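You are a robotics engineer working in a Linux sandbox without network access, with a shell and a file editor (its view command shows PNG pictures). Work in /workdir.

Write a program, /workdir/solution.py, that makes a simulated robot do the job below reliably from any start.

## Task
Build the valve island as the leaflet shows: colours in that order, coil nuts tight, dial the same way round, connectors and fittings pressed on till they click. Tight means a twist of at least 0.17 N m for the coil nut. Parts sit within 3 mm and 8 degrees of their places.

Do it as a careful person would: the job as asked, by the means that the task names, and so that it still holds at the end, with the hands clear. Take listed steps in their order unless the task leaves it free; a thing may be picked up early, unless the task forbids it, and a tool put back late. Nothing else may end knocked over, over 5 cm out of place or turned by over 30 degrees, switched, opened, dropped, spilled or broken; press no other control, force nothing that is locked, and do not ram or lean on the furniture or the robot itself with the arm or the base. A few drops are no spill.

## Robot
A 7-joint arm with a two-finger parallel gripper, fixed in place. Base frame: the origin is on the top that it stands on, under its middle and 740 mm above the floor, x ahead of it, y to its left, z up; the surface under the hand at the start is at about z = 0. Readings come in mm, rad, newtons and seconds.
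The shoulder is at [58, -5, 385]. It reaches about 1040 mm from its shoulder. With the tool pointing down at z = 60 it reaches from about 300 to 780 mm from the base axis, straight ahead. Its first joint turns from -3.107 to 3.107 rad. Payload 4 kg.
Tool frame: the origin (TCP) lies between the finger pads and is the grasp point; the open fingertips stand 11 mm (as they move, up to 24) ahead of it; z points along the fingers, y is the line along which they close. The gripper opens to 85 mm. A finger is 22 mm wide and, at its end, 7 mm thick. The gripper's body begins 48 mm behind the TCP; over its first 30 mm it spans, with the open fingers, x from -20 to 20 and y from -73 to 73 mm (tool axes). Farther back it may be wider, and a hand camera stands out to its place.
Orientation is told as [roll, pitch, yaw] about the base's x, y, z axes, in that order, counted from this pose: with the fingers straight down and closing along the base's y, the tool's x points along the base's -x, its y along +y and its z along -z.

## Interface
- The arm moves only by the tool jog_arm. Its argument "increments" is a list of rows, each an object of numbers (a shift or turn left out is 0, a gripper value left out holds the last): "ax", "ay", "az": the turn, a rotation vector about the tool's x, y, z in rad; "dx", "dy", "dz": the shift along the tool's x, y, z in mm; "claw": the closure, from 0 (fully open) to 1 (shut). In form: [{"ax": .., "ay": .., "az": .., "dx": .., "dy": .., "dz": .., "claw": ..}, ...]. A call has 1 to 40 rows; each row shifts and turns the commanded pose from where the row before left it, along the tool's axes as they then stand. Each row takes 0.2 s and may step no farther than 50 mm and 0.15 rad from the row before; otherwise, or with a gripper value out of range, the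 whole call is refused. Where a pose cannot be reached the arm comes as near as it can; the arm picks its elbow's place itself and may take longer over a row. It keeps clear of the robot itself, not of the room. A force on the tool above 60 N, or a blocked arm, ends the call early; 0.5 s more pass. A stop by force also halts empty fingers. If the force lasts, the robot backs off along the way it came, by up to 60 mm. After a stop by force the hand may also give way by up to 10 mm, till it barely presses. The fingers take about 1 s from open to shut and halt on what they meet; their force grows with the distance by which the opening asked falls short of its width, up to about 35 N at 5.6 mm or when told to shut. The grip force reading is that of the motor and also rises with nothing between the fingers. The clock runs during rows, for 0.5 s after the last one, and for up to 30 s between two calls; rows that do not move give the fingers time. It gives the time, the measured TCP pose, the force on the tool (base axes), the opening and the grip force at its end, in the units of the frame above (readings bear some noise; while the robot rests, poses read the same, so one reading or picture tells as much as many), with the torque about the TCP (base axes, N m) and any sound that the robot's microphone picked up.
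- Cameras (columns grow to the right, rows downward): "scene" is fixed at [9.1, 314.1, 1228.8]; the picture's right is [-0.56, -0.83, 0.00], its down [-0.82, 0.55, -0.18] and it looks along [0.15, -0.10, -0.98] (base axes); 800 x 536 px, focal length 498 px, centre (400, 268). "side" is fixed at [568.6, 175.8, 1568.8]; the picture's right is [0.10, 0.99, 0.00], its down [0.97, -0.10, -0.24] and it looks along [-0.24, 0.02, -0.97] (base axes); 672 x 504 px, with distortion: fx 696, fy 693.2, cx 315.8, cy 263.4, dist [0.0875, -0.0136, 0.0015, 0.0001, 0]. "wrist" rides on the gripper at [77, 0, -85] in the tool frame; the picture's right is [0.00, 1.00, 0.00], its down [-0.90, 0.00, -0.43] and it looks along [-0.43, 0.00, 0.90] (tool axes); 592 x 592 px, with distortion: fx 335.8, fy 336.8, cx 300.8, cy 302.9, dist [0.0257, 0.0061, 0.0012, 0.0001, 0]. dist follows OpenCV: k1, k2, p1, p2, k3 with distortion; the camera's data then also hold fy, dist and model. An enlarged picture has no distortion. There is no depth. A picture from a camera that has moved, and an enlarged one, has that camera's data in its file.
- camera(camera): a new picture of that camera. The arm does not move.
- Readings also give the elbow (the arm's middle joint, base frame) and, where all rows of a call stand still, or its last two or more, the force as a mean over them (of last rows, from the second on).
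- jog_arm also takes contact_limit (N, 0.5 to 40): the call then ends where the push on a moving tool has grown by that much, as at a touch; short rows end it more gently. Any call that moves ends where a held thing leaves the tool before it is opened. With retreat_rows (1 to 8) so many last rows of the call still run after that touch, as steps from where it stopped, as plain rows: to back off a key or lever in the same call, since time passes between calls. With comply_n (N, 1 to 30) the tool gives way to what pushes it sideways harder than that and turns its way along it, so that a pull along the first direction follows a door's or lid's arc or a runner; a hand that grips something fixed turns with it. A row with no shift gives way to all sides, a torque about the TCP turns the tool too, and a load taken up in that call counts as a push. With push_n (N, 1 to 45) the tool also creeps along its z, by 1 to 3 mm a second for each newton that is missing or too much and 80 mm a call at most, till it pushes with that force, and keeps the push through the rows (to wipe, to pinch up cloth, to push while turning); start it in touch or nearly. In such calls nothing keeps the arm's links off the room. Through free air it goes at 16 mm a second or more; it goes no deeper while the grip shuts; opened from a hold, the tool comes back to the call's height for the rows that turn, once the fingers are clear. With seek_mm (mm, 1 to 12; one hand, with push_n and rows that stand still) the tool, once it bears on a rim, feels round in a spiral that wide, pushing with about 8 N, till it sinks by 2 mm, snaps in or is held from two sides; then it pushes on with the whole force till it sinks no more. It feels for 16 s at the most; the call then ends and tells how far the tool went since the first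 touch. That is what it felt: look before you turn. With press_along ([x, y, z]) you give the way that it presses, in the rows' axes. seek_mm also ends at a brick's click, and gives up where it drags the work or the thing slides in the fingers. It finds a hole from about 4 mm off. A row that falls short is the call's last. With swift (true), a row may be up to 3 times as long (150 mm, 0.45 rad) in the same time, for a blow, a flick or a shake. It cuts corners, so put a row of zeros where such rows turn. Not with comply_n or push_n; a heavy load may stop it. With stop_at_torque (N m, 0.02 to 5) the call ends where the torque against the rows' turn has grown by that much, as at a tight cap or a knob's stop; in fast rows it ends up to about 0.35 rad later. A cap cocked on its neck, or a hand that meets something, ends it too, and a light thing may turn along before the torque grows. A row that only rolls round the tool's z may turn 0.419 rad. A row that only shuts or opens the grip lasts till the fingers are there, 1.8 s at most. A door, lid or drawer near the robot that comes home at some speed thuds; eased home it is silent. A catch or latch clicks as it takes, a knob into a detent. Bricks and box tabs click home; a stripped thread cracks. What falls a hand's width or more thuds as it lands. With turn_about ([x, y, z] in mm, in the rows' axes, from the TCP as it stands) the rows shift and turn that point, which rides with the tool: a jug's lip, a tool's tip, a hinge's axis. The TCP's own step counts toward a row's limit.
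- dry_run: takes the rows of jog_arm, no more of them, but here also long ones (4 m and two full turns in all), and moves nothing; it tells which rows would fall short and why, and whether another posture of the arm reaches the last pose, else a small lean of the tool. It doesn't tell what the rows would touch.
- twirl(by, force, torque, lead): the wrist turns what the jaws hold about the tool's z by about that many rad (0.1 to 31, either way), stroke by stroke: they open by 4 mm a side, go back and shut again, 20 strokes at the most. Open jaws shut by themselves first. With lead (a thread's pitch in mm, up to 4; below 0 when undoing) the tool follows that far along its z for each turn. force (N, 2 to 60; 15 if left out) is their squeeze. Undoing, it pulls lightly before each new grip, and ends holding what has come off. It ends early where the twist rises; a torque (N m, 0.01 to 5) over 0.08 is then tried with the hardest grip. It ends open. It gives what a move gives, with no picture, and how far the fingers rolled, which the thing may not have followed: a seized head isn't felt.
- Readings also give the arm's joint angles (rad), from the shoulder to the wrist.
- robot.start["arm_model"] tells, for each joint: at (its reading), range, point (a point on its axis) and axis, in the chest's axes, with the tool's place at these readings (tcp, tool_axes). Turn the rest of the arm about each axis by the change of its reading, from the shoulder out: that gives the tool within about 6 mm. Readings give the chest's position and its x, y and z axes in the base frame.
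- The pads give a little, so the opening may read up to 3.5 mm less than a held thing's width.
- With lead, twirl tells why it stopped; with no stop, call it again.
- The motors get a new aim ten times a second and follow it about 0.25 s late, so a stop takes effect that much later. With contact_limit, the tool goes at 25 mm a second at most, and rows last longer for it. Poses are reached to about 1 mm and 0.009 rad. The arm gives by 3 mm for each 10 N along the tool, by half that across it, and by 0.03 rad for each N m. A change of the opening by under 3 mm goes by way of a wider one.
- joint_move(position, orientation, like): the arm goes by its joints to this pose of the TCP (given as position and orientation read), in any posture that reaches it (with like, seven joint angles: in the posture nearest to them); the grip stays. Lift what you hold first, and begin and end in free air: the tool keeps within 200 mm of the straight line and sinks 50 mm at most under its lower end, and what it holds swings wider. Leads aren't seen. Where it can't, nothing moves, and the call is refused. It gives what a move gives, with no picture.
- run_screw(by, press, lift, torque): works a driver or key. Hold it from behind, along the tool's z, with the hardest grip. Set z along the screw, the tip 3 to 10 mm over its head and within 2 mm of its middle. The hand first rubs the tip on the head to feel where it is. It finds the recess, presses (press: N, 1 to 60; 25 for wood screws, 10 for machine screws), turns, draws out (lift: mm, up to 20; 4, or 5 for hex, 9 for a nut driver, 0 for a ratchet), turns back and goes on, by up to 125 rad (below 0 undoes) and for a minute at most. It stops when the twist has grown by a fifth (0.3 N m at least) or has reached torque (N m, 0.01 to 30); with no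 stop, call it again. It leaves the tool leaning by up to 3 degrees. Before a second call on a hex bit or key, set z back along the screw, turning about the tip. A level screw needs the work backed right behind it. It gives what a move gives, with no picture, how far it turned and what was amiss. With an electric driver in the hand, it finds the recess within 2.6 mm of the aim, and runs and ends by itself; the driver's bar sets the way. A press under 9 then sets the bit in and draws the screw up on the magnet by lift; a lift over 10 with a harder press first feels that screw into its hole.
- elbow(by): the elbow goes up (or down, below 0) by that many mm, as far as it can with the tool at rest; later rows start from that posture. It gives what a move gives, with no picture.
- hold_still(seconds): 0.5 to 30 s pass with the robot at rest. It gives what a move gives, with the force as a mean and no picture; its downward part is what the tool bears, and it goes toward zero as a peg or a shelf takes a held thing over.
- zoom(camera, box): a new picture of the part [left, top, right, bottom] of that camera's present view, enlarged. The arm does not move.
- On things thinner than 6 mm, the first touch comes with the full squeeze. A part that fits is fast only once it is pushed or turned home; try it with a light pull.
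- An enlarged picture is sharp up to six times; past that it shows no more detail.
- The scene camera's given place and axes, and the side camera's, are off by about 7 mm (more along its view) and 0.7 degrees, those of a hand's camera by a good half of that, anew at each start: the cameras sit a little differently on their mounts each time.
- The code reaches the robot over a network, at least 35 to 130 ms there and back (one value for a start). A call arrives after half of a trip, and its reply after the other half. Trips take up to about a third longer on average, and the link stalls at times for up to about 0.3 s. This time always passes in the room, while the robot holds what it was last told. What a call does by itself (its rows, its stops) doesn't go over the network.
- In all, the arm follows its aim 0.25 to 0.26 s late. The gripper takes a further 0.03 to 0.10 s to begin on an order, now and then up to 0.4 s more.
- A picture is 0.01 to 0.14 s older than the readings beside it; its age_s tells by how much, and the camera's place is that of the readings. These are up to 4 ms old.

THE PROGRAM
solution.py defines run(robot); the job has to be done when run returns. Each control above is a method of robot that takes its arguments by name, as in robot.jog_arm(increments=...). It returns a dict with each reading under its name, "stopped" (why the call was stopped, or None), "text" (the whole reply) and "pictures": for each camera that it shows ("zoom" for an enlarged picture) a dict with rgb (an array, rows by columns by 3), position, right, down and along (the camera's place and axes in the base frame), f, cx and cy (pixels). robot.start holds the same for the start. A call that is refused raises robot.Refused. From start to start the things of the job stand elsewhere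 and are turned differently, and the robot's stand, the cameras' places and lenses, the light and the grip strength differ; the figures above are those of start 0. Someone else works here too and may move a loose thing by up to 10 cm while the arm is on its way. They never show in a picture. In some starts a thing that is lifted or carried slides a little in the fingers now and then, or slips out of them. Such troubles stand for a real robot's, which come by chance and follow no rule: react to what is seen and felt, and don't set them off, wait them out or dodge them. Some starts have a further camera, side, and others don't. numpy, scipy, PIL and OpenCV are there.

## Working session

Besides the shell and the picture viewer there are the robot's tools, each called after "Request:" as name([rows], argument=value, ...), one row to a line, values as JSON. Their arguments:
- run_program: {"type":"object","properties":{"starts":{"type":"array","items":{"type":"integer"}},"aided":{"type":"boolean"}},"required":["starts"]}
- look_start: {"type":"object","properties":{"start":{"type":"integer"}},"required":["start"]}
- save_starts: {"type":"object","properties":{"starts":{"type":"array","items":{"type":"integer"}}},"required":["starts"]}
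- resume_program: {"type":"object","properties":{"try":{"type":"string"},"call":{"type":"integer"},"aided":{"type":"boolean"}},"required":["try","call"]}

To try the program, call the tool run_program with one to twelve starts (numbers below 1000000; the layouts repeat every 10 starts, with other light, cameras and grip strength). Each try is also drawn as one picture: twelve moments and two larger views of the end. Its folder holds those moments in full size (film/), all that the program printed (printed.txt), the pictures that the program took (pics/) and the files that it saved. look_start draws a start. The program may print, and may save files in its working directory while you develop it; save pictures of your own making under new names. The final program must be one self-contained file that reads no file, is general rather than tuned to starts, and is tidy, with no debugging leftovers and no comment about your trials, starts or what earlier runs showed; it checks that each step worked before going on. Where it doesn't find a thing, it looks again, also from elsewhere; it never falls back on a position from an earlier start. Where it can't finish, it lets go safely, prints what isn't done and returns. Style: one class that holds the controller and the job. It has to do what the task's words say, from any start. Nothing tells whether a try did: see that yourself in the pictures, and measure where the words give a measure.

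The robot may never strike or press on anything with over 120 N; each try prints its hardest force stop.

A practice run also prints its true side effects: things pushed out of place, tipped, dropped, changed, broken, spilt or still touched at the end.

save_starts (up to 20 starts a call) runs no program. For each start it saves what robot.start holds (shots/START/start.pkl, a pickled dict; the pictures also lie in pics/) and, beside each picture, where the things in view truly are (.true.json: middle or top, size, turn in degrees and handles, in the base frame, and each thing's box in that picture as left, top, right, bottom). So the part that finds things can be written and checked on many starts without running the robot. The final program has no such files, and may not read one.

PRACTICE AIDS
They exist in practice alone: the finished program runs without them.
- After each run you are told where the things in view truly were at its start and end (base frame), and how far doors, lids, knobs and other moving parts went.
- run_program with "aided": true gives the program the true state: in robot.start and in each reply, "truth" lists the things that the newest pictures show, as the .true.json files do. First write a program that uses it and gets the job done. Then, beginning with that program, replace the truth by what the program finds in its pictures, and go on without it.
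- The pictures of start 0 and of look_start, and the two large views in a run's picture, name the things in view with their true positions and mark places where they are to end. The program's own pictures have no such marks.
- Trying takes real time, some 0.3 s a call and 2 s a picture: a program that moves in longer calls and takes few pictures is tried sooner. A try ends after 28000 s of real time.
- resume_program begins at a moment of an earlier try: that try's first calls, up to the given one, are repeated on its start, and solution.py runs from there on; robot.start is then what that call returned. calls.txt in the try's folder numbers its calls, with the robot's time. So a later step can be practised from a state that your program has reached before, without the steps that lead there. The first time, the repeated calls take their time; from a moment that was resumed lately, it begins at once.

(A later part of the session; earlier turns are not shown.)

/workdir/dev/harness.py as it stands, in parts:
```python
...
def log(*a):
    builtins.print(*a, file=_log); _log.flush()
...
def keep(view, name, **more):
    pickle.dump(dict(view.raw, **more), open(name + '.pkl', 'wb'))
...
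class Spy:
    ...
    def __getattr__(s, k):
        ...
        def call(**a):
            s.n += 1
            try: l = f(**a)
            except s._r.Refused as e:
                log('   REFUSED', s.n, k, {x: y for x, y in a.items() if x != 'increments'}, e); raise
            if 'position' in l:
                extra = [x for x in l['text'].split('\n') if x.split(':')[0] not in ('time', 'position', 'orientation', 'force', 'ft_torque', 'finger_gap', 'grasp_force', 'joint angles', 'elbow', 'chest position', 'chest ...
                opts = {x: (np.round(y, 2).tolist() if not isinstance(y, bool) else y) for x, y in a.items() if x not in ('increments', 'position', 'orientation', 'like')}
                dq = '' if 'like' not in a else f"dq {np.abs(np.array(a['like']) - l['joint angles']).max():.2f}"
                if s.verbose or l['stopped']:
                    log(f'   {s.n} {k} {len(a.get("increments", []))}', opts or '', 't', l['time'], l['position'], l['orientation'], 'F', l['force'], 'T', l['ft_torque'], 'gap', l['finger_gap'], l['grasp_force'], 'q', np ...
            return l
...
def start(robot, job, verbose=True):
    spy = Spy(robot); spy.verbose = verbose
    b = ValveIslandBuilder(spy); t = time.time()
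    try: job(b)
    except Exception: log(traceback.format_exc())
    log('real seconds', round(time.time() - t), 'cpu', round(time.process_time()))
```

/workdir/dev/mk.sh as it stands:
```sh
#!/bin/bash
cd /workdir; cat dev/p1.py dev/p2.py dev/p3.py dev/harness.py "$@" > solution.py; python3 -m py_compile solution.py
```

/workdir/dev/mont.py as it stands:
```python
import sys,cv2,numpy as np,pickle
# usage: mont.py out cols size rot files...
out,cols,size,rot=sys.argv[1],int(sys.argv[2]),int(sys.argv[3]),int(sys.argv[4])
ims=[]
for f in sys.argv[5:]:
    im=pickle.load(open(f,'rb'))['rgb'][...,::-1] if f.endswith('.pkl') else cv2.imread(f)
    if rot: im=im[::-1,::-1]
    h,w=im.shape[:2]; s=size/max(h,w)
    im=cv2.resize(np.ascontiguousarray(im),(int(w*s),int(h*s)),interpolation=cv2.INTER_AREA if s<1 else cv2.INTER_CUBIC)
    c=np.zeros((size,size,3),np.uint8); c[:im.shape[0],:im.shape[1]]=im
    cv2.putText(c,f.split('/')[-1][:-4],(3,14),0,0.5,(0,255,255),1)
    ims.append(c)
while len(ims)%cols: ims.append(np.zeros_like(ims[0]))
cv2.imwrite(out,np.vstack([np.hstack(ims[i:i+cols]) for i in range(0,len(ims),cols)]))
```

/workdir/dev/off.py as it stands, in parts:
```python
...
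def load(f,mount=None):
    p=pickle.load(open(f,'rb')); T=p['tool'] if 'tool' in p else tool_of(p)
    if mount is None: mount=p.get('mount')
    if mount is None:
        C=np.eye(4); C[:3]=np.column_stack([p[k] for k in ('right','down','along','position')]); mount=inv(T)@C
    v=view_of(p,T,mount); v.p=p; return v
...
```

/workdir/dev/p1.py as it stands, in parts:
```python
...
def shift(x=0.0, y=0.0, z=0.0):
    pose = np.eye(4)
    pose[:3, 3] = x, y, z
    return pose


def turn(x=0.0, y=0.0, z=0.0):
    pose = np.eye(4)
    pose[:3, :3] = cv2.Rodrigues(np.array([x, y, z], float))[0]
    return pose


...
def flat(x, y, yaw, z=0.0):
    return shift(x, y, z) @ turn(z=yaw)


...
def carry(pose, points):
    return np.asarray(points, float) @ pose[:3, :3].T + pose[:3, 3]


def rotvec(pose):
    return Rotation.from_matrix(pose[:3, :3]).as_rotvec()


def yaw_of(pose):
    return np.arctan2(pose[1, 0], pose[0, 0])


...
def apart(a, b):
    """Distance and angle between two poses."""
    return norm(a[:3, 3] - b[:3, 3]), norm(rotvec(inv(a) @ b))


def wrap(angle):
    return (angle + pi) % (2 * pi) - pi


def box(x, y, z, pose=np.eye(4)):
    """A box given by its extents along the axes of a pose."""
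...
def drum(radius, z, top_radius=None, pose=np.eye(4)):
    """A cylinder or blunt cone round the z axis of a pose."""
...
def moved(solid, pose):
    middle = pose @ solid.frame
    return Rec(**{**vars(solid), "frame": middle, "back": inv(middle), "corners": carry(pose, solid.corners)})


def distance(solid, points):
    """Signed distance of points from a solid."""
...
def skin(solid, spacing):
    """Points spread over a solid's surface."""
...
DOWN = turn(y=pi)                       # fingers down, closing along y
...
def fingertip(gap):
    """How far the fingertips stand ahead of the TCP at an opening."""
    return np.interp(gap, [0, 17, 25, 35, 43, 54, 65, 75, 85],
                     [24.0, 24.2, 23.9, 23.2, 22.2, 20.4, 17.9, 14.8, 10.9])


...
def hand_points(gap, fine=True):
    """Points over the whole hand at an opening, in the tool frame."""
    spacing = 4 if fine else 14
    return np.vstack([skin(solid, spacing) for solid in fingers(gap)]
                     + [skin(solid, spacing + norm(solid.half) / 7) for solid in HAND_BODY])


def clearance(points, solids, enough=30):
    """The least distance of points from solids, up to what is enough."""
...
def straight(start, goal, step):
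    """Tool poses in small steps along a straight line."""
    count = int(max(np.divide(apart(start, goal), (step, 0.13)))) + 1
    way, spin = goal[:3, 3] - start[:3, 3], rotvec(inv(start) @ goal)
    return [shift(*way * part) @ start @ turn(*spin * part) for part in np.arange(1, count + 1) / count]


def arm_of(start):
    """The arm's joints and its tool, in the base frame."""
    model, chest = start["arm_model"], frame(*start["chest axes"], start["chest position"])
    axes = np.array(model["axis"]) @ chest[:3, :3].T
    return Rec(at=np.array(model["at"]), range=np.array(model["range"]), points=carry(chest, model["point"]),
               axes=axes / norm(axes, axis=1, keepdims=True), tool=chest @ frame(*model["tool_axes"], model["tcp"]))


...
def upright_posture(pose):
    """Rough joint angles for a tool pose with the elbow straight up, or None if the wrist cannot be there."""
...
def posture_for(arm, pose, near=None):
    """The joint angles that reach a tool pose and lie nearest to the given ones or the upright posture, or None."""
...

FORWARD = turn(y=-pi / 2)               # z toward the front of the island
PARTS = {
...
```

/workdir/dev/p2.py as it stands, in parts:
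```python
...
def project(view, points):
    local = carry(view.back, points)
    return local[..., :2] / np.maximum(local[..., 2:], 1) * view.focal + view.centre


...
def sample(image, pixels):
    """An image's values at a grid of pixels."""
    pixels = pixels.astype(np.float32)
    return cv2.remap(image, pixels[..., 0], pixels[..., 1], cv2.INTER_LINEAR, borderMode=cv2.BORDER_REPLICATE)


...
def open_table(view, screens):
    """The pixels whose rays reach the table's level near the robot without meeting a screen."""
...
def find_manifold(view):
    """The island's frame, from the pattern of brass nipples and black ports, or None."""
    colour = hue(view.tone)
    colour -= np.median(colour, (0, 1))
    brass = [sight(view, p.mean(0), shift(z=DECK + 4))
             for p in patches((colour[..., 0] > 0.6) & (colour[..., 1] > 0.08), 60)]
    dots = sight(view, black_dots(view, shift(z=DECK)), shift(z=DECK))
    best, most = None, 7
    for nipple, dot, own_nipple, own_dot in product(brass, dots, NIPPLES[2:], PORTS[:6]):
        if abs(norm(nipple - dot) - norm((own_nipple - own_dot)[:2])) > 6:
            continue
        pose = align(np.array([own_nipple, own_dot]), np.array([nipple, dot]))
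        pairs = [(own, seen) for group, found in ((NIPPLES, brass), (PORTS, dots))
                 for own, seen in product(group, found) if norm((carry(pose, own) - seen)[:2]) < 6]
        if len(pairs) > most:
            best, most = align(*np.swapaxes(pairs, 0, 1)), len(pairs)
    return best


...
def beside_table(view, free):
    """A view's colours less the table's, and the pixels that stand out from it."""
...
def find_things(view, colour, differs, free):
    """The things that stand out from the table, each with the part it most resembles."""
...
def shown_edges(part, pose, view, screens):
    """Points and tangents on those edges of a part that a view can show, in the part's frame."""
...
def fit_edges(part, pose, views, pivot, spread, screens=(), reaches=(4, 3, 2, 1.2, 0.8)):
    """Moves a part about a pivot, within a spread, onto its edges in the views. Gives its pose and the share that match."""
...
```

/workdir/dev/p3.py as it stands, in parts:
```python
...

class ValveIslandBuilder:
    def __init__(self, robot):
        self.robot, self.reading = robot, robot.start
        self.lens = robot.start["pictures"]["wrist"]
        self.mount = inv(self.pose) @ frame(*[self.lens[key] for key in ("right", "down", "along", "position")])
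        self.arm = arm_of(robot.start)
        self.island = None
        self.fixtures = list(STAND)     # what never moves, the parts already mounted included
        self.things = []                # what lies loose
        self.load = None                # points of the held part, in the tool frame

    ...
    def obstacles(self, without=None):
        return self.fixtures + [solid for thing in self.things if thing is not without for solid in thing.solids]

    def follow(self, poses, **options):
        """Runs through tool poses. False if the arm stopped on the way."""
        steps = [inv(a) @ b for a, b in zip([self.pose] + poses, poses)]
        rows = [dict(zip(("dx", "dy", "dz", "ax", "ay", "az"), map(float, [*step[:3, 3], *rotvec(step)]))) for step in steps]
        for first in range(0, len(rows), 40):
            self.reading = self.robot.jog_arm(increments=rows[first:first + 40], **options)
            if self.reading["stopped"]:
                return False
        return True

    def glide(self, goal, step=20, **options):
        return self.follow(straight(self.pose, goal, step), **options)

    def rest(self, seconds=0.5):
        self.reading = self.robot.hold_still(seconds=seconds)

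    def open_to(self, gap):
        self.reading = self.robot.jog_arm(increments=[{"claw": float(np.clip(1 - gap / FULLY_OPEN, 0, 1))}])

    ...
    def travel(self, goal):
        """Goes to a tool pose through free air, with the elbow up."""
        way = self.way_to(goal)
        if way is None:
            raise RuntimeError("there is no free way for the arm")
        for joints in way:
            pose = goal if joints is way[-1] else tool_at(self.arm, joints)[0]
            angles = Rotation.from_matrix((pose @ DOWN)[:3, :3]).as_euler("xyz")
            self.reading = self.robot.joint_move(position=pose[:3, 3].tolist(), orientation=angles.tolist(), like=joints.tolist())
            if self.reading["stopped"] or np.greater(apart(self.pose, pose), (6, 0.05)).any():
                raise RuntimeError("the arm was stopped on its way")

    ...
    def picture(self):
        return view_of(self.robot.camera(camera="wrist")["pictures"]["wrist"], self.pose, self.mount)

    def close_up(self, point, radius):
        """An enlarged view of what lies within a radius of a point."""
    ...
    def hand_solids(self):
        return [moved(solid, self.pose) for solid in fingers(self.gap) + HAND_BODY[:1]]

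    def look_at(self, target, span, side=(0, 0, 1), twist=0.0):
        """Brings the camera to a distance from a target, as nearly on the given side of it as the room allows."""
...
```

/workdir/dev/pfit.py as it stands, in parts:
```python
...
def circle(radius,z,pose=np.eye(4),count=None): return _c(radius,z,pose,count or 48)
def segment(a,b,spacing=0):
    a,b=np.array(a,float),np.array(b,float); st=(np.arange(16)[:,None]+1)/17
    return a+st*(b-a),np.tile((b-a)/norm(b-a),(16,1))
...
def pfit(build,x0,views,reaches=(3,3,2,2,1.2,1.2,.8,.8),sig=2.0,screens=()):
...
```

View /tmp/m.png

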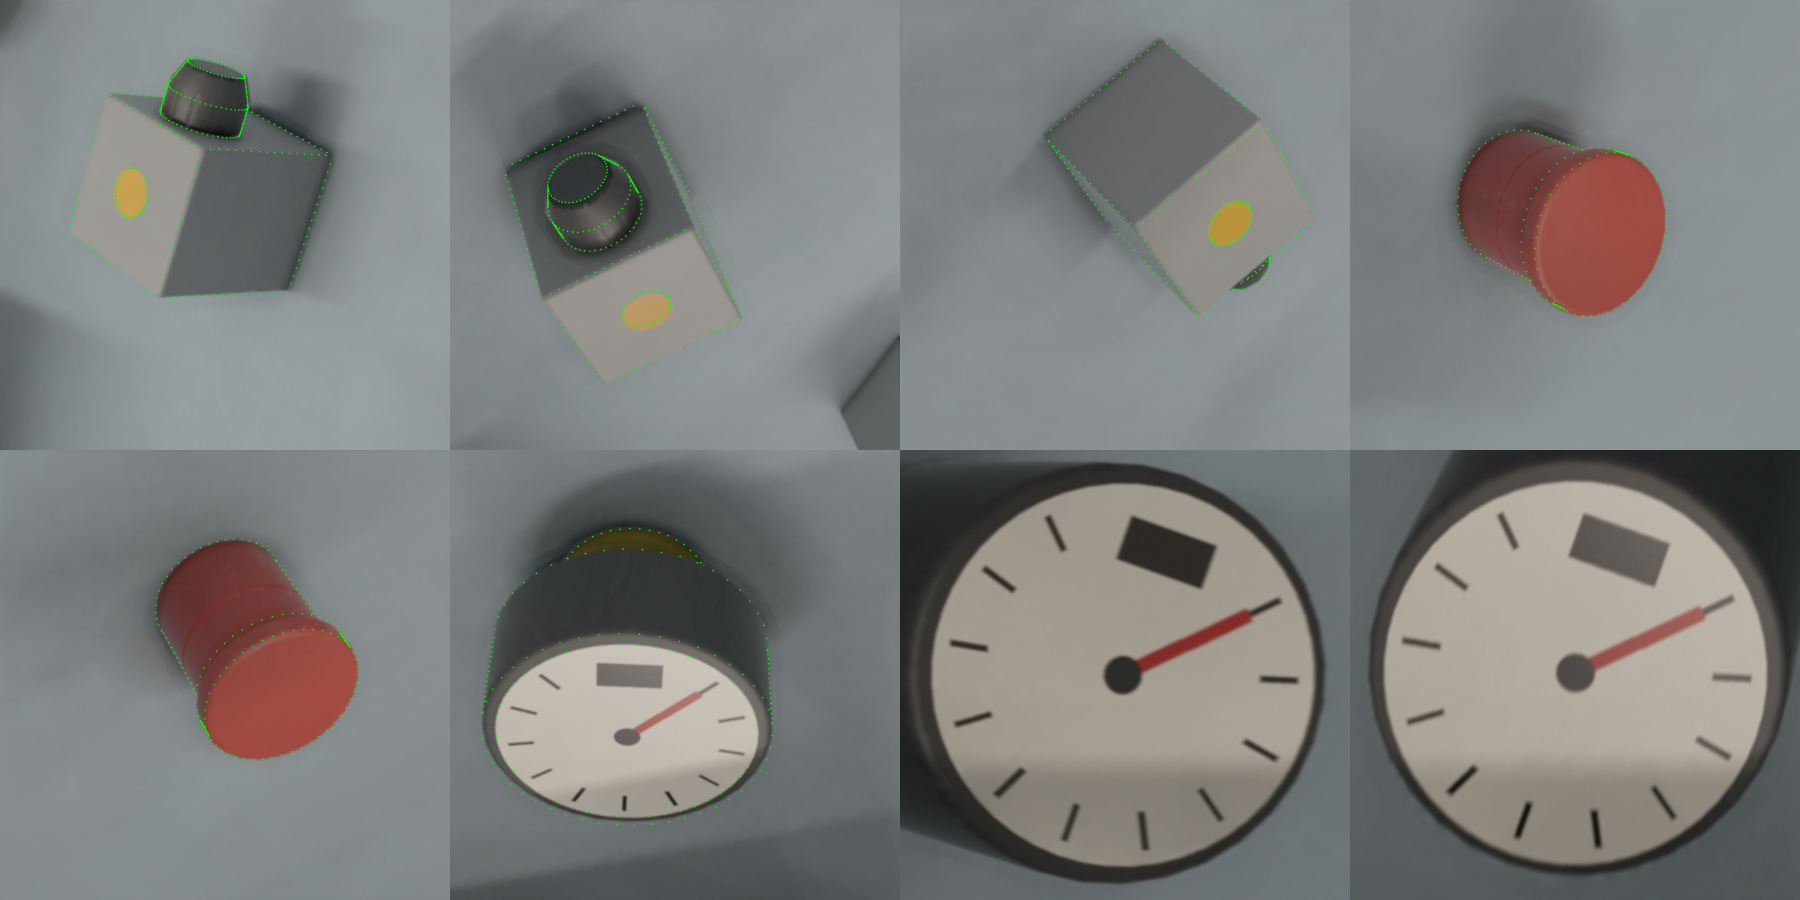

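```bash
cd /workdir
python3 - <<'E'
s=open('dev/p1.py').read()
a=s.index('FORWARD = turn')
s=s[:a]+'''def outline(x, y, z, pose=np.eye(4)):
    """The edges of a printed rectangle."""
    corners = carry(pose, [(x[0], y[0], z), (x[1], y[0], z), (x[1], y[1], z), (x[0], y[1], z)])
    return [segment(a, b, 0.8) for a, b in zip(corners, np.roll(corners, 1, 0))]


FORWARD = turn(y=-pi / 2)               # z toward the front of the island
ENDWAYS, ANY_WAY = (pi, 0.0), tuple(np.arange(24) * pi / 12)

# solids and marks: what the camera sees of it; width: between the fingers; tips: x and z of the
# fingertips on it; grips: the ways round it can be held; alike: turns that leave it the same.
PARTS = {
    "body": Rec(solids=[box((-46.9, 18.8), (-14.85, 14.85), (0, 24)), drum(4.5, (47, 49.2), pose=shift(z=12.2) @ FORWARD)],
                marks=[circle(4.5, 24, count=40), circle(3.5, 24, shift(-32), 30)],
                width=30, tips=[(-14, 8), (-22, 10), (-22, 14)], grips=ENDWAYS, alike=(0,)),
    "coil": Rec(solids=[box((-17, 16.9), (-13.8, 13.8), (0, 29.9)), box((-47, -17), (-13.7, 13.7), (0, 13.7)),
                        box((-35.7, -30.5), (-5, 5), (13.7, 22.6))],
                marks=[circle(4.4, 29.9, count=40)],
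                width=28, tips=[(-5, 10), (-2, 16)], grips=ENDWAYS, alike=(0,)),
    "nut": Rec(solids=[drum(11.45, (0, 14))], marks=[circle(4.3, 14, count=40)],
               width=24, tips=[(0, 2.5), (0, 5), (0, 8)], grips=(pi,), alike=ANY_WAY),
    "connector": Rec(solids=[box((-10.9, 10.9), (-10.9, 10.9), (0, 26)), drum(5.9, (10.9, 19), 4.3, shift(z=17) @ FORWARD)],
                     marks=[circle(3.4, 26)],
                     width=22, tips=[(0, 7), (0, 12)], grips=ENDWAYS, alike=(0,)),
    "silencer": Rec(solids=[drum(9.4, (0, 12.2)), drum(9.1, (12.2, 32.3), 7.6)], marks=[],
                    width=19, tips=[(0, 3), (0, 7), (0, 16)], grips=(pi,), alike=ANY_WAY),
    "cap": Rec(solids=[drum(9.9, (0, 20)), drum(11.3, (20, 23.6))], marks=[],
               width=22.5, tips=[(0, 8), (0, 13)], grips=(pi,), alike=ANY_WAY),
    "gauge": Rec(solids=[drum(10.6, (0, 13.9)), drum(18.9, (13.9, 29.4))],
                 marks=[circle(17.1, 29.4), *outline((-13.6, -9.6), (-4, 4), 29.4),
                        *outline((2, 12.4), (-0.6, 0.6), 29.4, turn(z=0.75 * pi))],
                 width=38, tips=[(0, 13), (0, 17)], grips=ANY_WAY, alike=(0,)),
}
for _part in PARTS.values():
    _part.points = np.vstack([skin(solid, 5) for solid in _part.solids])
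    _part.middle = (_part.points.min(0) + _part.points.max(0)) / 2
    _part.radius = norm(_part.points - _part.middle, axis=1).max()
COLOURS = "red", "green", "blue", "yellow"

# The island's frame lies on the table, under the stud of station 1.
DECK, STUD_TOP, SHOULDER_TOP = 38.0, 101.0, 41.6
STATIONS = [0.0, -54.0, -108.0, -162.0]
PORTS = np.array([(x, y, DECK + 0.3) for y in STATIONS for x in (15, -17)])
NIPPLES = np.array([(x, y, SHOULDER_TOP) for x, y in ((10, -218), (-38, -218), (-40, -278), (6, -278))])
MANIFOLD = [box((-66, 38), (-340, 60), (0, 9)), box((-59, 31), (-310, 30), (0, DECK)), box((-70, -59), (-182, 20), (10, 30))]
MANIFOLD += [drum(4, (DECK, STUD_TOP), pose=shift(y=y)) for y in STATIONS]
MANIFOLD += [drum(3, (DECK, 68), pose=shift(-32, y)) for y in STATIONS]
MANIFOLD += [drum(radius, (DECK, top), pose=shift(x, y)) for x, y, _ in NIPPLES for radius, top in ((10.5, SHOULDER_TOP), (5, 52))]


def hold_of(part, tip, way, lean):
    """The tool's pose in a part's frame, leaning about the line along which the fingers close."""
    return shift(tip[0], 0, tip[1]) @ turn(z=way) @ turn(y=lean) @ DOWN @ shift(z=-fingertip(part.width))
'''
open('dev/p1.py','w').write(s)
s=open('dev/p2.py').read()
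s+='''

def locate(part, spot, view, screens):
    """The pose of a part that stands near a spot on the table, and the share of its edges that match."""
    def refined(pose, reaches):
        return fit_edges(part, pose, [view], shift(*carry(pose, part.middle)), (5, 5, 0, 0, 0, 0.3 * (len(part.alike) == 1)), screens, reaches)

    ways = ANY_WAY if len(part.alike) == 1 else (0,)
    tries = [refined(flat(*spot[:2], way) @ shift(-part.middle[0]), (6, 4, 2)) for way in ways]
    tries.sort(key=lambda found: -found[1])
    return max((refined(pose, (3, 2, 1.2, 0.8)) for pose, _ in tries[:6]), key=lambda found: found[1])
'''
s=s.replace("shift(z=DECK + 4))","shift(z=SHOULDER_TOP))")
open('dev/p2.py','w').write(s)
s=open('dev/p3.py').read()
s=s.replace('''        self.island = None
''','''        self.aim = self.pose            # the pose that the arm was last told to take
        self.island = None
''')
s=s.replace('''zip([self.pose] + poses, poses)]''','''zip([self.aim] + poses, poses)]''')
s=s.replace('''            if self.reading["stopped"]:
                return False
        return True

    def glide(self, goal, step=20, **options):
        return self.follow(straight(self.pose, goal, step), **options)
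''','''            if self.reading["stopped"]:
                self.aim = self.pose
                return False
        self.aim = poses[-1]
        return True

    def glide(self, goal, step=20, **options):
        return self.follow(straight(self.aim, goal, step), **options)
''')
s=s.replace('''            if self.reading["stopped"] or np.greater(apart(self.pose, pose), (6, 0.05)).any():
''','''            self.aim = pose
            if self.reading["stopped"] or np.greater(apart(self.pose, pose), (6, 0.05)).any():
                self.aim = self.pose
''')
s+='''
    def scan(self):
        """Takes a picture and brings the list of loose things up to date."""
        view = self.picture()
        free = open_table(view, self.fixtures + self.hand_solids())
        colour, differs = beside_table(view, free)
        bare = cv2.erode((free & ~differs).astype(np.uint8), np.ones((7, 7), np.uint8), borderValue=0)
        self.things = [thing for thing in self.things if not sample(bare, project(view, thing.spot[None, None]))[0, 0]]
        for thing in self.things:
            thing.blur *= 1.03
        for new in find_things(view, colour, differs, free):
            rivals = [old for old in self.things if norm(old.spot - new.spot) < 22 or distance(new.solids[0], old.spot) < 0]
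            if all(new.blur < old.blur for old in rivals):
                self.things = [old for old in self.things if not any(old is rival for rival in rivals)] + [new]
        return view

    # ------------------------------------------------------------ planning a hold

    def room_along(self, start, end, gap, solids, load=()):
        """The room round the hand on a straight way, or None if the arm cannot go it."""
        poses = [start] + straight(start, end, 12)
        if any(upright_posture(pose) is None for pose in poses):
            return None
        points, room = np.vstack([hand_points(round(gap)), *load]), 8
        for pose in poses:
            room = clearance(carry(pose, points), solids, room)
            if room < 1.5:
                return None
        postures = [posture_for(self.arm, pose) for pose in (start, end, poses[len(poses) // 2])]
        return None if any(joints is None for joints in postures) else room

    def best_way_round(self, part, pose, hold, solids, rise=None):
        """Cost and tool pose of the best way to take or leave a part at a pose with a hold, or None."""
        options = []
        for way in part.alike:
            tool = pose @ turn(z=way) @ hold
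            joints = upright_posture(tool)
            if joints is not None and carry(tool, hand_points(round(part.width), False))[:, 2].min() > 1.5:
                strain = 0.02 * abs(joints[6]) + 0.3 * max(abs(joints[6]) - 2.5, 0) + 4 * max(joints[3] - 2.5, 0)
                options.append((strain + 0.5 * max(0.7 - joints[3], 0), tool))
        best = None
        for strain, tool in sorted(options, key=lambda option: option[0]):
            if best is not None and strain > best[0]:
                break
            above = tool @ shift(z=-HOVER) if rise is None else shift(z=rise) @ tool
            room = self.room_along(tool, above, part.width + (PICK_PLAY if rise is None else LEAVE_PLAY), solids)
            if room is not None and (best is None or strain + 0.04 * (8 - room) < best[0]):
                best = strain + 0.04 * (8 - room), tool
        return best

    def plan_hold(self, part, thing, seat, rise, most_lean):
        """The best hold that serves to pick a thing up and to put it in its seat: the tool's poses there, or None."""
        leans = [lean for lean in np.arange(-8, 9) * 0.04 if abs(lean) <= most_lean]
        holds = [(abs(lean) + 0.1 * rank + 0.03 * abs(wrap(way - pi)), hold_of(part, tip, way, lean))
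                 for (rank, tip), way, lean in product(enumerate(part.tips), part.grips, leans)]
        best = None
        for cost, hold in sorted(holds, key=lambda option: option[0]):
            if best is not None and cost > best[0]:
                break
            put = self.best_way_round(part, seat, hold, self.obstacles(thing), rise)
            take = put and self.best_way_round(part, thing.pose, hold, self.obstacles(thing))
            if take and (best is None or cost + put[0] + take[0] < best[0]):
                best = cost + put[0] + take[0], take[1], put[1]
        return best and best[1:]
'''
s=s.replace('''class ValveIslandBuilder:''','''HOVER = 60.0                            # how far from a part the hand stops for a last look
PICK_PLAY, LEAVE_PLAY = 13.0, 8.0       # how much wider than the part the fingers open


class ValveIslandBuilder:''')
open('dev/p3.py','w').write(s)
E
cat >> dev/harness.py <<'E'
def overlay(view, part, pose, name, screens=(), text=''):
    im = np.ascontiguousarray((255 * (np.clip(np.exp(view.tone) - 6, 0, 255) / 255) ** 0.6).astype(np.uint8)[..., ::-1])
    for u in project(view, carry(pose, shown_edges(part, pose, view, screens)[0])):
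        cv2.circle(im, (int(round(u[0])), int(round(u[1]))), 1, (0, 255, 0), -1)
    cv2.putText(im, text, (5, 580), 0, 0.8, (0, 255, 255), 2)
    cv2.imwrite(name + '.jpg', im)
def six(T): return np.r_[T[:3, 3], np.degrees(rotvec(T))]
E
python3 - <<'E'
import pickle,numpy as np
M,I=pickle.load(open('/workdir/dev/cal0.pkl','rb'))
open('/workdir/dev/k0.py','w').write(f'''
def known0(b):
    b.mount = np.array({M.round(6).tolist()})
    b.island = np.array({I.round(6).tolist()})
    b.fixtures += [box((445, 700), (-85, 345), (0, 150)), box((520, 700), (-85, 345), (0, 270))] + [moved(s, b.island) for s in MANIFOLD]
def fetch(b, name, spot, seat, rise, most_lean, tag):
    part = PARTS[name[0]]
    b.look_at(np.array([*spot, 14.]), 230); b.scan()
    thing = min((t for t in b.things if t.name == name), key=lambda t: norm(t.spot[:2] - spot))
    v = b.close_up(thing.spot, part.radius + 12); t = time.time()
    thing.pose, share = locate(part, thing.spot, v, b.hand_solids()); log(tag, 'located', six(thing.pose), share, time.time() - t); keep(v, tag + 'a', pose=thing.pose)
    t = time.time(); take, put = b.plan_hold(part, thing, seat, rise, most_lean); hold = inv(thing.pose) @ take
    log('plan', six(take @ DOWN), six(put @ DOWN), time.time() - t)
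    b.open_to(part.width + PICK_PLAY); b.travel(take @ shift(z=-HOVER)); b.rest()
    mid = carry(thing.pose, part.middle); v = b.close_up(mid, part.radius + 6)
    pose, share = fit_edges(part, thing.pose, [v], shift(*mid), (5, 5, 0, 0, 0, 0.2 * (len(part.alike) == 1)), b.hand_solids())
    log('hover', six(inv(thing.pose) @ pose), share); keep(v, tag + 'b', pose=pose); overlay(v, part, pose, tag + 'b', b.hand_solids())
    take = pose @ hold
    b.glide(take @ shift(z=-35)); b.glide(take, 5, contact_limit=6)
    b.open_to(0)
    held = inv(b.pose) @ pose
    b.things = [t for t in b.things if t is not thing]
    b.glide(take @ shift(z=-HOVER), 12)
    b.load = carry(held, part.points)
    b.travel(shift(z=rise) @ put); b.rest()
    v = b.close_up(carry(b.pose @ held, part.middle), part.radius + 6)
    pivot = b.pose @ shift(*carry(held, part.middle))
    for spread in ((1, 0.5, 0.05, .01, .02, .01), (5, 1, 5, .02, .2, .02)):
        pose, share = fit_edges(part, b.pose @ held, [v], pivot, spread, b.hand_solids())
        log('in hand', six(inv(b.pose @ held) @ pose), share)
    keep(v, tag + 'c', pose=pose, held=held, gap=b.gap); overlay(v, part, pose, tag + 'c', b.hand_solids())
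    pose, share = fit_edges(part, b.pose @ held, [v], pivot, (1, 0.5, 0.05, .01, .02, .01), b.hand_solids())
    held = inv(b.pose) @ pose
    goal = seat @ turn(z=yaw_of(inv(seat) @ pose) * (len(part.alike) > 1)) @ inv(held)
    log('goal', six(goal @ DOWN))
    return part, goal
def leave(b, part, seat, tag):
    b.open_to(part.width + LEAVE_PLAY); b.load = None
    b.glide(shift(z=50) @ b.aim, 15); b.rest()
    mid = carry(seat, part.middle); v = b.close_up(mid, part.radius + 10); scr = b.hand_solids() + b.fixtures
    pose, share = fit_edges(part, seat, [v], seat, (0.1, 0.1, 5, 0, 0, 0.1 * (len(part.alike) == 1)), scr)
    log(tag, 'seated', six(inv(seat) @ pose), share); keep(v, tag + 'd', pose=pose); overlay(v, part, pose, tag + 'd', scr)
    b.fixtures += [moved(s, seat) for s in part.solids]
''')
E
cat > dev/e2.py <<'E'
def run(robot): start(robot, job)
def job(b):
    known0(b)
    b.glide(shift(z=60) @ b.aim, 40)
    seat = b.island @ shift(0, 0, DECK)
    part, goal = fetch(b, ('body', 'blue'), (174, 583), seat, 72, 0.3, 'body')
    b.glide(shift(z=67) @ goal, 5)
    for z in (58, 34, 24, -3):
        if not b.glide(shift(z=z) @ goal, 3, contact_limit=12): break
    leave(b, part, seat, 'body')
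    seat = b.island @ shift(0, 0, DECK + 24)
    part, goal = fetch(b, ('coil', None), (218, 440), seat, 48, 0.3, 'coil')
    b.glide(shift(z=43) @ goal, 5)
    for z in (34, 10, -3):
        if not b.glide(shift(z=z) @ goal, 3, contact_limit=12): break
    leave(b, part, seat, 'coil')
    seat = b.island @ shift(0, 0, DECK + 54)
    part, goal = fetch(b, ('nut', None), (379, -239), seat, 22, 0.01, 'nut')
    b.glide(shift(z=12) @ goal, 5)
    b.glide(shift(z=-2) @ goal, 1, contact_limit=5)
    b.rest()
    keep(b.close_up(carry(seat, part.middle), 30), 'nute')
    for k in range(2):
        b.reading = b.robot.twirl(by=20, force=15, torque=0.25, lead=1.25); b.aim = b.pose
    leave(b, part, seat, 'nut')
E
dev/mk.sh dev/k0.py dev/e2.py
```

```text
(no output)
```

Request:
run_program(starts=[0])

```text
start 0: the program ran to its end; ended at 257 s after 86 calls; force stops 0; side effects: none; picture: runs/014_start0/film.png
truly, at the start (base frame, mm): valve body middle [174.0, 583.0, 12.0], turned 109.0 degrees; solenoid coil middle [76.0, 306.0, 15.0], turned -141.0 degrees; valve body middle [519.0, 460.0, 12.0], turned -158.0 degrees; solenoid coil middle [365.0, 431.0, 15.0], turned -114.0 degrees; valve body middle [306.0, 654.0, 12.0], turned 171.0 degrees; solenoid coil middle [218.0, 440.0, 15.0], turned -40.0 degrees; valve body middle [373.0, 524.0, 12.0], turned -28.0 degrees; solenoid coil middle [424.0, 684.0, 15.0], turned 15.0 degrees; coil nut middle [379.0, -239.0, 7.0], turned 104.0 degrees; coil connector middle [178.0, 146.0, 13.0], turned -12.0 degrees; coil nut middle [489.0, -114.0, 7.0], turned -155.0 degrees; coil connector middle [68.0, -192.0, 13.0], turned 30.0 degrees; coil nut middle [222.0, -257.0, 7.0], turned 163.0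 degrees; coil connector middle [407.0, -49.0, 13.0], turned -68.0 degrees; coil nut middle [322.0, -290.0, 7.0], turned 68.0 degrees; coil connector middle [157.0, -175.0, 13.0], turned 78.0 degrees
truly, at the end (base frame, mm): valve body middle [287.0, 310.0, 50.0], turned -90.0 degrees; solenoid coil middle [76.0, 306.0, 15.0], turned -141.0 degrees; valve body middle [519.0, 460.0, 12.0], turned -158.0 degrees; solenoid coil middle [365.0, 431.0, 15.0], turned -114.0 degrees; valve body middle [306.0, 654.0, 12.0], turned 171.0 degrees; solenoid coil middle [287.0, 310.0, 77.0], turned -90.0 degrees; valve body middle [373.0, 524.0, 12.0], turned -28.0 degrees; solenoid coil middle [424.0, 684.0, 15.0], turned 15.0 degrees; coil nut middle [302.0, 310.0, 100.0], turned 145.0 degrees; coil connector middle [178.0, 146.0, 13.0], turned -12.0 degrees; coil nut middle [489.0, -114.0, 7.0], turned -155.0 degrees; coil connector middle [68.0, -192.0, 13.0], turned 30.0 degrees; coil nut middle [222.0, -257.0, 7.0], turned 163.0 degrees; coil connector middle [407.0, -49.0, 13.0], turned -68.0 degrees; coil nut middle [322.0, -290.0, 7.0], turned 68.0 degrees; coil connector middle [157.0, -175.0, 13.0], turned 78.0 degrees
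```

```bash
cd /workdir; grep -v "hold_still\|joint_move" runs/014_start0/log.txt | sed 's/ q \[[^]]*\]//' | cut -c1-420
```

```text
   1 jog_arm 2  t 1.1 [513.2, 67.9, 360.5] [0.0, -0.002, 0.0] F [-0.3, 0.5, 0.5] T [0.0, 0.0, -0.03] gap 85.1 0.0   joints allow a turn about the tool's z of: [6.283, -1.047]
body located [ 159.35  578.34    0.     -0.     -0.   -160.97] 0.8920804616842835 0.36781883239746094
plan [181.92 586.13  33.47  -0.76   4.54  19.02] [ 278.14  310.16   71.76    7.2     0.   -179.83] 0.3072023391723633
   8 jog_arm 1  t 13.6 [174.2, 551.8, 137.3] [-0.003, 0.452, -1.577] F [-0.1, 0.3, 0.2] T [0.0, 0.02, 0.01] gap 43.8 0.1   mean force: [0.15, -0.04, 0.07] | joints allow a turn about the tool's z of: [4.712, -4.014]
hover [0.16 0.01 0.   0.   0.   0.08] 0.8023419359100551
   12 jog_arm 2  t 21.8 [185.0, 586.6, 67.9] [0.0, 0.082, 0.332] F [0.3, 0.4, 0.1] T [0.02, -0.01, -0.03] gap 43.8 0.1   joints allow a turn about the tool's z of: [5.76, -1.396]
   13 jog_arm 7 {'contact_limit': 6} t 23.7 [182.6, 585.5, 32.8] [0.002, 0.082, 0.332] F [-0.8, -0.1, -0.5] T [0.01, -0.01, 0.03] gap 43.8 0.0   joints allow a turn about the tool's z of: [5.76, -1.396]
   14 jog_arm 1  t 24.9 [182.7, 585.8, 33.2] [0.002, 0.082, 0.332] F [0.0, 0.4, -0.4] T [0.02, 0.01, -0.02] gap 29.9 35.1   mean force: [-0.06, -0.03, 0.44] | joints allow a turn about the tool's z of: [5.76, -1.396]
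   15 jog_arm 5  t 26.4 [186.6, 587.8, 92.9] [0.002, 0.082, 0.332] F [-0.3, 0.4, -1.1] T [-0.01, 0.0, -0.01] gap 29.9 34.7   joints allow a turn about the tool's z of: [5.76, -1.396]
in hand [-0.04  0.56 -0.08 -0.17  0.3  -0.16] 0.8412251649905127
in hand [-0.13  0.56 -0.26 -0.23  0.46 -0.21] 0.840407468831853
goal [ 277.23  310.02   71.44    7.84    0.1  -179.75]
   21 jog_arm 2  t 41.0 [277.8, 310.1, 137.9] [0.002, 0.087, -3.138] F [0.2, 0.3, -1.2] T [-0.01, 0.03, -0.03] gap 29.9 35.5   joints allow a turn about the tool's z of: [3.142, -5.236]
   22 jog_arm 4 {'contact_limit': 12} t 42.3 [276.6, 310.7, 129.3] [0.002, 0.089, -3.14] F [0.4, -0.9, -1.5] T [0.0, -0.01, -0.02] gap 29.9 34.6   joints allow a turn about the tool's z of: [3.142, -5.236]
   23 jog_arm 9 {'contact_limit': 12} t 44.7 [277.9, 310.1, 105.4] [0.002, 0.087, -3.14] F [0.2, 0.3, -0.2] T [0.0, -0.01, 0.02] gap 29.9 35.1   joints allow a turn about the tool's z of: [3.142, -5.236]
   24 jog_arm 4 {'contact_limit': 12} t 46.1 [277.8, 310.1, 95.5] [0.002, 0.087, -3.14] F [-0.3, -0.3, -1.9] T [-0.01, -0.01, -0.01] gap 29.9 34.6   joints allow a turn about the tool's z of: [3.142, -5.236]
   25 jog_arm 10 {'contact_limit': 12} t 48.6 [277.7, 310.0, 71.4] [0.002, 0.085, -3.138] F [-0.4, -1.0, 4.7] T [-0.04, 0.09, 0.01] gap 29.9 34.9   joints allow a turn about the tool's z of: [3.316, -5.411]
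   26 jog_arm 1  t 50.0 [277.7, 310.0, 71.4] [0.002, 0.087, -3.14] F [-0.6, -0.2, 0.4] T [0.04, 0.03, -0.02] gap 38.4 0.1   mean force: [0.01, -0.01, -0.27] | joints allow a turn about the tool's z of: [3.316, -5.411]
   27 jog_arm 4  t 51.4 [277.8, 310.4, 119.0] [0.0, 0.087, -3.138] F [-0.1, -0.8, -0.9] T [0.01, 0.01, 0.02] gap 38.4 0.1   joints allow a turn about the tool's z of: [3.142, -5.236]
body seated [ 0.01 -0.03 -0.7   0.    0.    0.03] 0.7757993513303002
coil located [227.71 451.41   0.     0.     0.    49.9 ] 0.7089612963202273 0.41689276695251465
plan [ 224.49  447.59   33.69   -0.     -0.   -130.1 ] [ 297.02  310.16   95.98   -0.     -0.   -179.98] 0.021441936492919922
   36 jog_arm 1  t 61.7 [206.7, 410.9, 136.9] [-0.004, 0.452, -1.972] F [-0.1, 0.1, 0.0] T [-0.02, 0.0, 0.0] gap 41.6 0.0   mean force: [0.25, -0.06, -0.24] | joints allow a turn about the tool's z of: [4.363, -4.538]
hover [-0.06  0.07  0.    0.    0.    0.09] 0.8599483041769567
   40 jog_arm 2  t 67.0 [225.0, 447.9, 68.7] [-0.004, -0.002, -2.271] F [-0.2, -0.3, -0.1] T [-0.03, 0.0, 0.01] gap 41.6 0.1   joints allow a turn about the tool's z of: [3.665, -4.363]
   41 jog_arm 8 {'contact_limit': 6} t 69.1 [224.8, 447.4, 34.0] [-0.004, -0.002, -2.271] F [-0.8, -0.5, 0.1] T [-0.01, 0.0, 0.01] gap 41.6 0.0   joints allow a turn about the tool's z of: [3.665, -4.363]
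   42 jog_arm 1  t 70.3 [224.7, 447.2, 34.0] [-0.004, -0.002, -2.271] F [-0.2, -0.7, -0.4] T [-0.02, -0.01, 0.0] gap 28.2 34.5   mean force: [-0.14, 0.21, -0.18] | joints allow a turn about the tool's z of: [3.665, -4.363]
   43 jog_arm 6  t 72.0 [224.2, 447.9, 93.8] [-0.004, -0.002, -2.271] F [0.5, -0.1, -0.8] T [0.0, -0.02, -0.02] gap 28.2 35.3   joints allow a turn about the tool's z of: [3.665, -4.363]
in hand [-0.23 -0.23  0.02  0.01 -0.09 -0.13] 0.8672898997171201
in hand [-0.25 -0.24  0.01  0.04 -0.09 -0.16] 0.8662402166744753
goal [ 297.2   309.92   96.27   -0.32    0.34 -179.96]
   49 jog_arm 1  t 78.7 [296.9, 309.3, 139.1] [-0.002, -0.002, 3.14] F [-0.9, -0.3, -1.1] T [-0.03, -0.03, -0.03] gap 28.2 35.1   joints allow a turn about the tool's z of: [3.316, -5.061]
   50 jog_arm 4 {'contact_limit': 12} t 80.0 [297.1, 310.4, 130.9] [-0.003, -0.002, 3.14] F [0.6, -0.5, -0.6] T [0.02, 0.03, 0.05] gap 28.2 35.3   joints allow a turn about the tool's z of: [3.316, -5.061]
   51 jog_arm 9 {'contact_limit': 12} t 82.4 [297.0, 310.3, 105.6] [-0.002, -0.002, 3.14] F [0.1, 0.0, -1.1] T [0.05, -0.01, 0.01] gap 28.2 35.1   joints allow a turn about the tool's z of: [3.316, -5.061]
   52 jog_arm 5 {'contact_limit': 12} t 83.9 [296.7, 309.7, 96.0] [-0.002, -0.002, 3.14] F [0.0, -2.0, 4.8] T [-0.06, 0.04, -0.02] gap 28.2 34.3   joints allow a turn about the tool's z of: [3.316, -5.061]
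   53 jog_arm 1  t 85.3 [296.6, 309.6, 95.9] [-0.003, -0.002, 3.14] F [-0.7, 0.5, 0.1] T [0.0, 0.01, -0.03] gap 36.2 0.1   mean force: [0.11, 0.16, 0.27] | joints allow a turn about the tool's z of: [3.316, -5.061]
   54 jog_arm 4  t 86.7 [297.7, 309.3, 142.6] [-0.003, -0.002, 3.14] F [-0.5, 0.0, 0.3] T [-0.02, -0.05, -0.02] gap 36.2 0.1   joints allow a turn about the tool's z of: [3.316, -5.061]
coil seated [-0.   -0.05  0.21  0.    0.   -0.07] 0.8580600141643916
nut located [ 379.44 -238.83    0.      0.      0.      0.  ] 0.713262930727859 0.016042232513427734
plan [ 379.44 -238.83   26.44    0.     -0.    150.  ] [ 302.02  310.17  118.73   -0.     -0.   -179.98] 0.21381139755249023
   63 jog_arm 1  t 97.4 [366.7, -209.8, 136.9] [-0.007, 0.454, 1.958] F [-0.1, 0.0, -0.4] T [0.01, 0.0, -0.03] gap 36.2 0.1   mean force: [-0.14, -0.08, -0.07] | joints allow a turn about the tool's z of: [3.491, -5.236]
hover [-0.43 -0.21  0.    0.    0.    0.  ] 0.7528726126903506
   67 jog_arm 2  t 102.3 [378.7, -240.0, 61.0] [0.0, 0.0, 2.616] F [0.1, 0.2, 0.6] T [0.01, 0.01, 0.0] gap 36.2 0.0   joints allow a turn about the tool's z of: [4.363, -4.014]
   68 jog_arm 8 {'contact_limit': 6} t 104.5 [378.8, -238.5, 25.6] [0.0, 0.0, 2.616] F [0.2, -0.2, -0.2] T [-0.03, 0.01, -0.02] gap 36.2 0.0   joints allow a turn about the tool's z of: [4.363, -4.189]
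   69 jog_arm 1  t 105.7 [378.8, -238.6, 25.5] [0.0, 0.0, 2.616] F [0.4, 0.2, 0.6] T [0.01, -0.03, 0.0] gap 23.5 34.4   mean force: [0.12, 0.0, -0.09] | joints allow a turn about the tool's z of: [4.363, -4.189]
   70 jog_arm 6  t 107.4 [379.1, -239.1, 85.8] [0.0, 0.0, 2.616] F [0.2, -0.9, -1.0] T [-0.04, 0.02, -0.04] gap 23.5 34.8   joints allow a turn about the tool's z of: [4.363, -4.014]
in hand [ 0.14  0.31  0.   -0.2  -0.25 -0.  ] 0.8581738461550437
in hand [ 0.48  0.19  0.1  -0.91 -1.53 -0.01] 0.8840140370463879
goal [301.8  310.08 117.79   0.5   -0.08 179.91]
   77 jog_arm 3  t 119.2 [301.8, 309.3, 130.1] [-0.004, -0.003, 3.14] F [-0.8, 0.2, -0.1] T [-0.03, 0.01, 0.0] gap 23.5 34.8   joints allow a turn about the tool's z of: [3.316, -5.061]
   78 jog_arm 15 {'contact_limit': 5} t 121.2 [301.2, 310.1, 125.3] [-0.002, -0.003, 3.138] F [0.8, -0.1, -0.2] T [-0.01, -0.04, 0.01] gap 23.5 35.1  stopped in row 7: the force on the tool changed by as much as was asked; the commanded pose now lies on the row's line, as far along as the tool got joints allow a turn about the tool's z of: [3.316, -5.061] | stopped in row 7: the force on the tool changed by as much a
   81 twirl 0 {'by': 20, 'force': 15, 'torque': 0.25, 'lead': 1.25} t 183.3 [302.2, 309.9, 122.6] [0.007, -0.002, 0.165] F [0.4, -0.6, -0.1] T [0.0, -0.06, -0.02] gap 35.0 0.1   mean force: [0.14, -0.06, 0.04] | fingers rolled: 15.533 | strokes: 6
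   82 twirl 0 {'by': 20, 'force': 15, 'torque': 0.25, 'lead': 1.25} t 253.6 [301.8, 309.8, 120.0] [0.002, -0.012, 0.162] F [0.3, -0.4, 0.0] T [0.01, -0.03, -0.03] gap 35.0 0.0   mean force: [0.14, 0.2, -0.02] | fingers rolled: 15.708 | strokes: 6
   83 jog_arm 1  t 254.4 [301.8, 309.8, 119.9] [0.002, -0.012, 0.162] F [-0.3, -0.2, -0.5] T [0.01, 0.02, -0.02] gap 32.3 0.1   mean force: [-0.3, 0.13, 0.2] | joints allow a turn about the tool's z of: [0.349, -6.283]
   84 jog_arm 4  t 255.7 [300.6, 309.9, 171.2] [0.004, -0.012, 0.162] F [-0.3, -0.3, 0.2] T [-0.02, -0.01, 0.0] gap 32.3 0.0   joints allow a turn about the tool's z of: [0.349, -6.283]
nut seated [ 0.   -0.02  1.19  0.    0.    0.  ] 0.7433644886887218
real seconds 250 cpu 4
```

```bash
cd /workdir; cat > dev/e3.py <<'E'
def run(robot): start(robot, job)
_init = ValveIslandBuilder.__init__
def resumed_init(self, robot):
    if 'wrist' not in robot.start.get('pictures', {}):
        robot.start['pictures'] = robot.camera(camera='wrist')['pictures']
    if 'arm_model' not in robot.start: robot.start['arm_model'] = ARM
    _init(self, robot)
ValveIslandBuilder.__init__ = resumed_init
def press(b, goal, first):
    b.glide(shift(z=first) @ goal, 5)
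    b.glide(shift(z=-1) @ goal, 2, contact_limit=4)
    log('height', b.pose[2, 3] - goal[2, 3])
    for k in range(12):
        b.glide(shift(z=-1.5) @ b.aim, 2); log('height', b.pose[2, 3] - goal[2, 3])
        if b.reading['force'][2] > 28 or 'click' in b.reading['text']: break
    b.glide(shift(z=-1) @ b.aim, 2)
    b.glide(shift(z=2.5) @ goal, 1, contact_limit=8)
    b.glide(goal, 1)
def job(b):
    known0(b)
    for k, z in (('body', 0), ('coil', 24)): b.fixtures += [moved(s, b.island @ shift(0, 0, DECK + z)) for s in PARTS[k].solids]
    seat = b.island @ shift(0, 0, DECK + 54)
    b.reading = b.robot.twirl(by=20, force=15, torque=0.25, lead=1.25); b.aim = b.pose; log(b.reading['text'])
    leave(b, PARTS['nut'], seat, 'nut')
    seat = b.island @ shift(-33, 0, DECK + 38)
    part, goal = fetch(b, ('connector', None), (407, -49), seat, 36, 0.3, 'conn'); press(b, goal, 12); leave(b, part, seat, 'conn')
    seat = b.island @ shift(*NIPPLES[1])
    part, goal = fetch(b, ('silencer', None), (504, -304), seat, 30, 0.3, 'sil'); press(b, goal, 13); leave(b, part, seat, 'sil')
    seat = b.island @ shift(*NIPPLES[2])
    part, goal = fetch(b, ('cap', None), (358, -134), seat, 30, 0.3, 'cap'); press(b, goal, 13); leave(b, part, seat, 'cap')
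E
python3 - <<'E'
import pickle
open('/workdir/dev/k0.py','a').write('ARM = '+repr(pickle.load(open('/workdir/shots/0/start.pkl','rb'))['arm_model'])+'\n')
s=open('/workdir/dev/harness.py').read()
s=s.replace("'chest position', 'chest axes') and","'chest position', 'chest axes', 'mean force', \"joints allow a turn about the tool's z of\") and not x.startswith('stopped') and").replace("l['stopped'] or '', ' | '","(l['stopped'] or '')[:70], ' | '")
open('/workdir/dev/harness.py','w').write(s)
E
dev/mk.sh dev/k0.py dev/e3.py; python3 dev/mont.py /tmp/m.png 3 500 0 runs/014_start0/{body,coil,nut}[bcd].jpg
```

```text
(no output)
```

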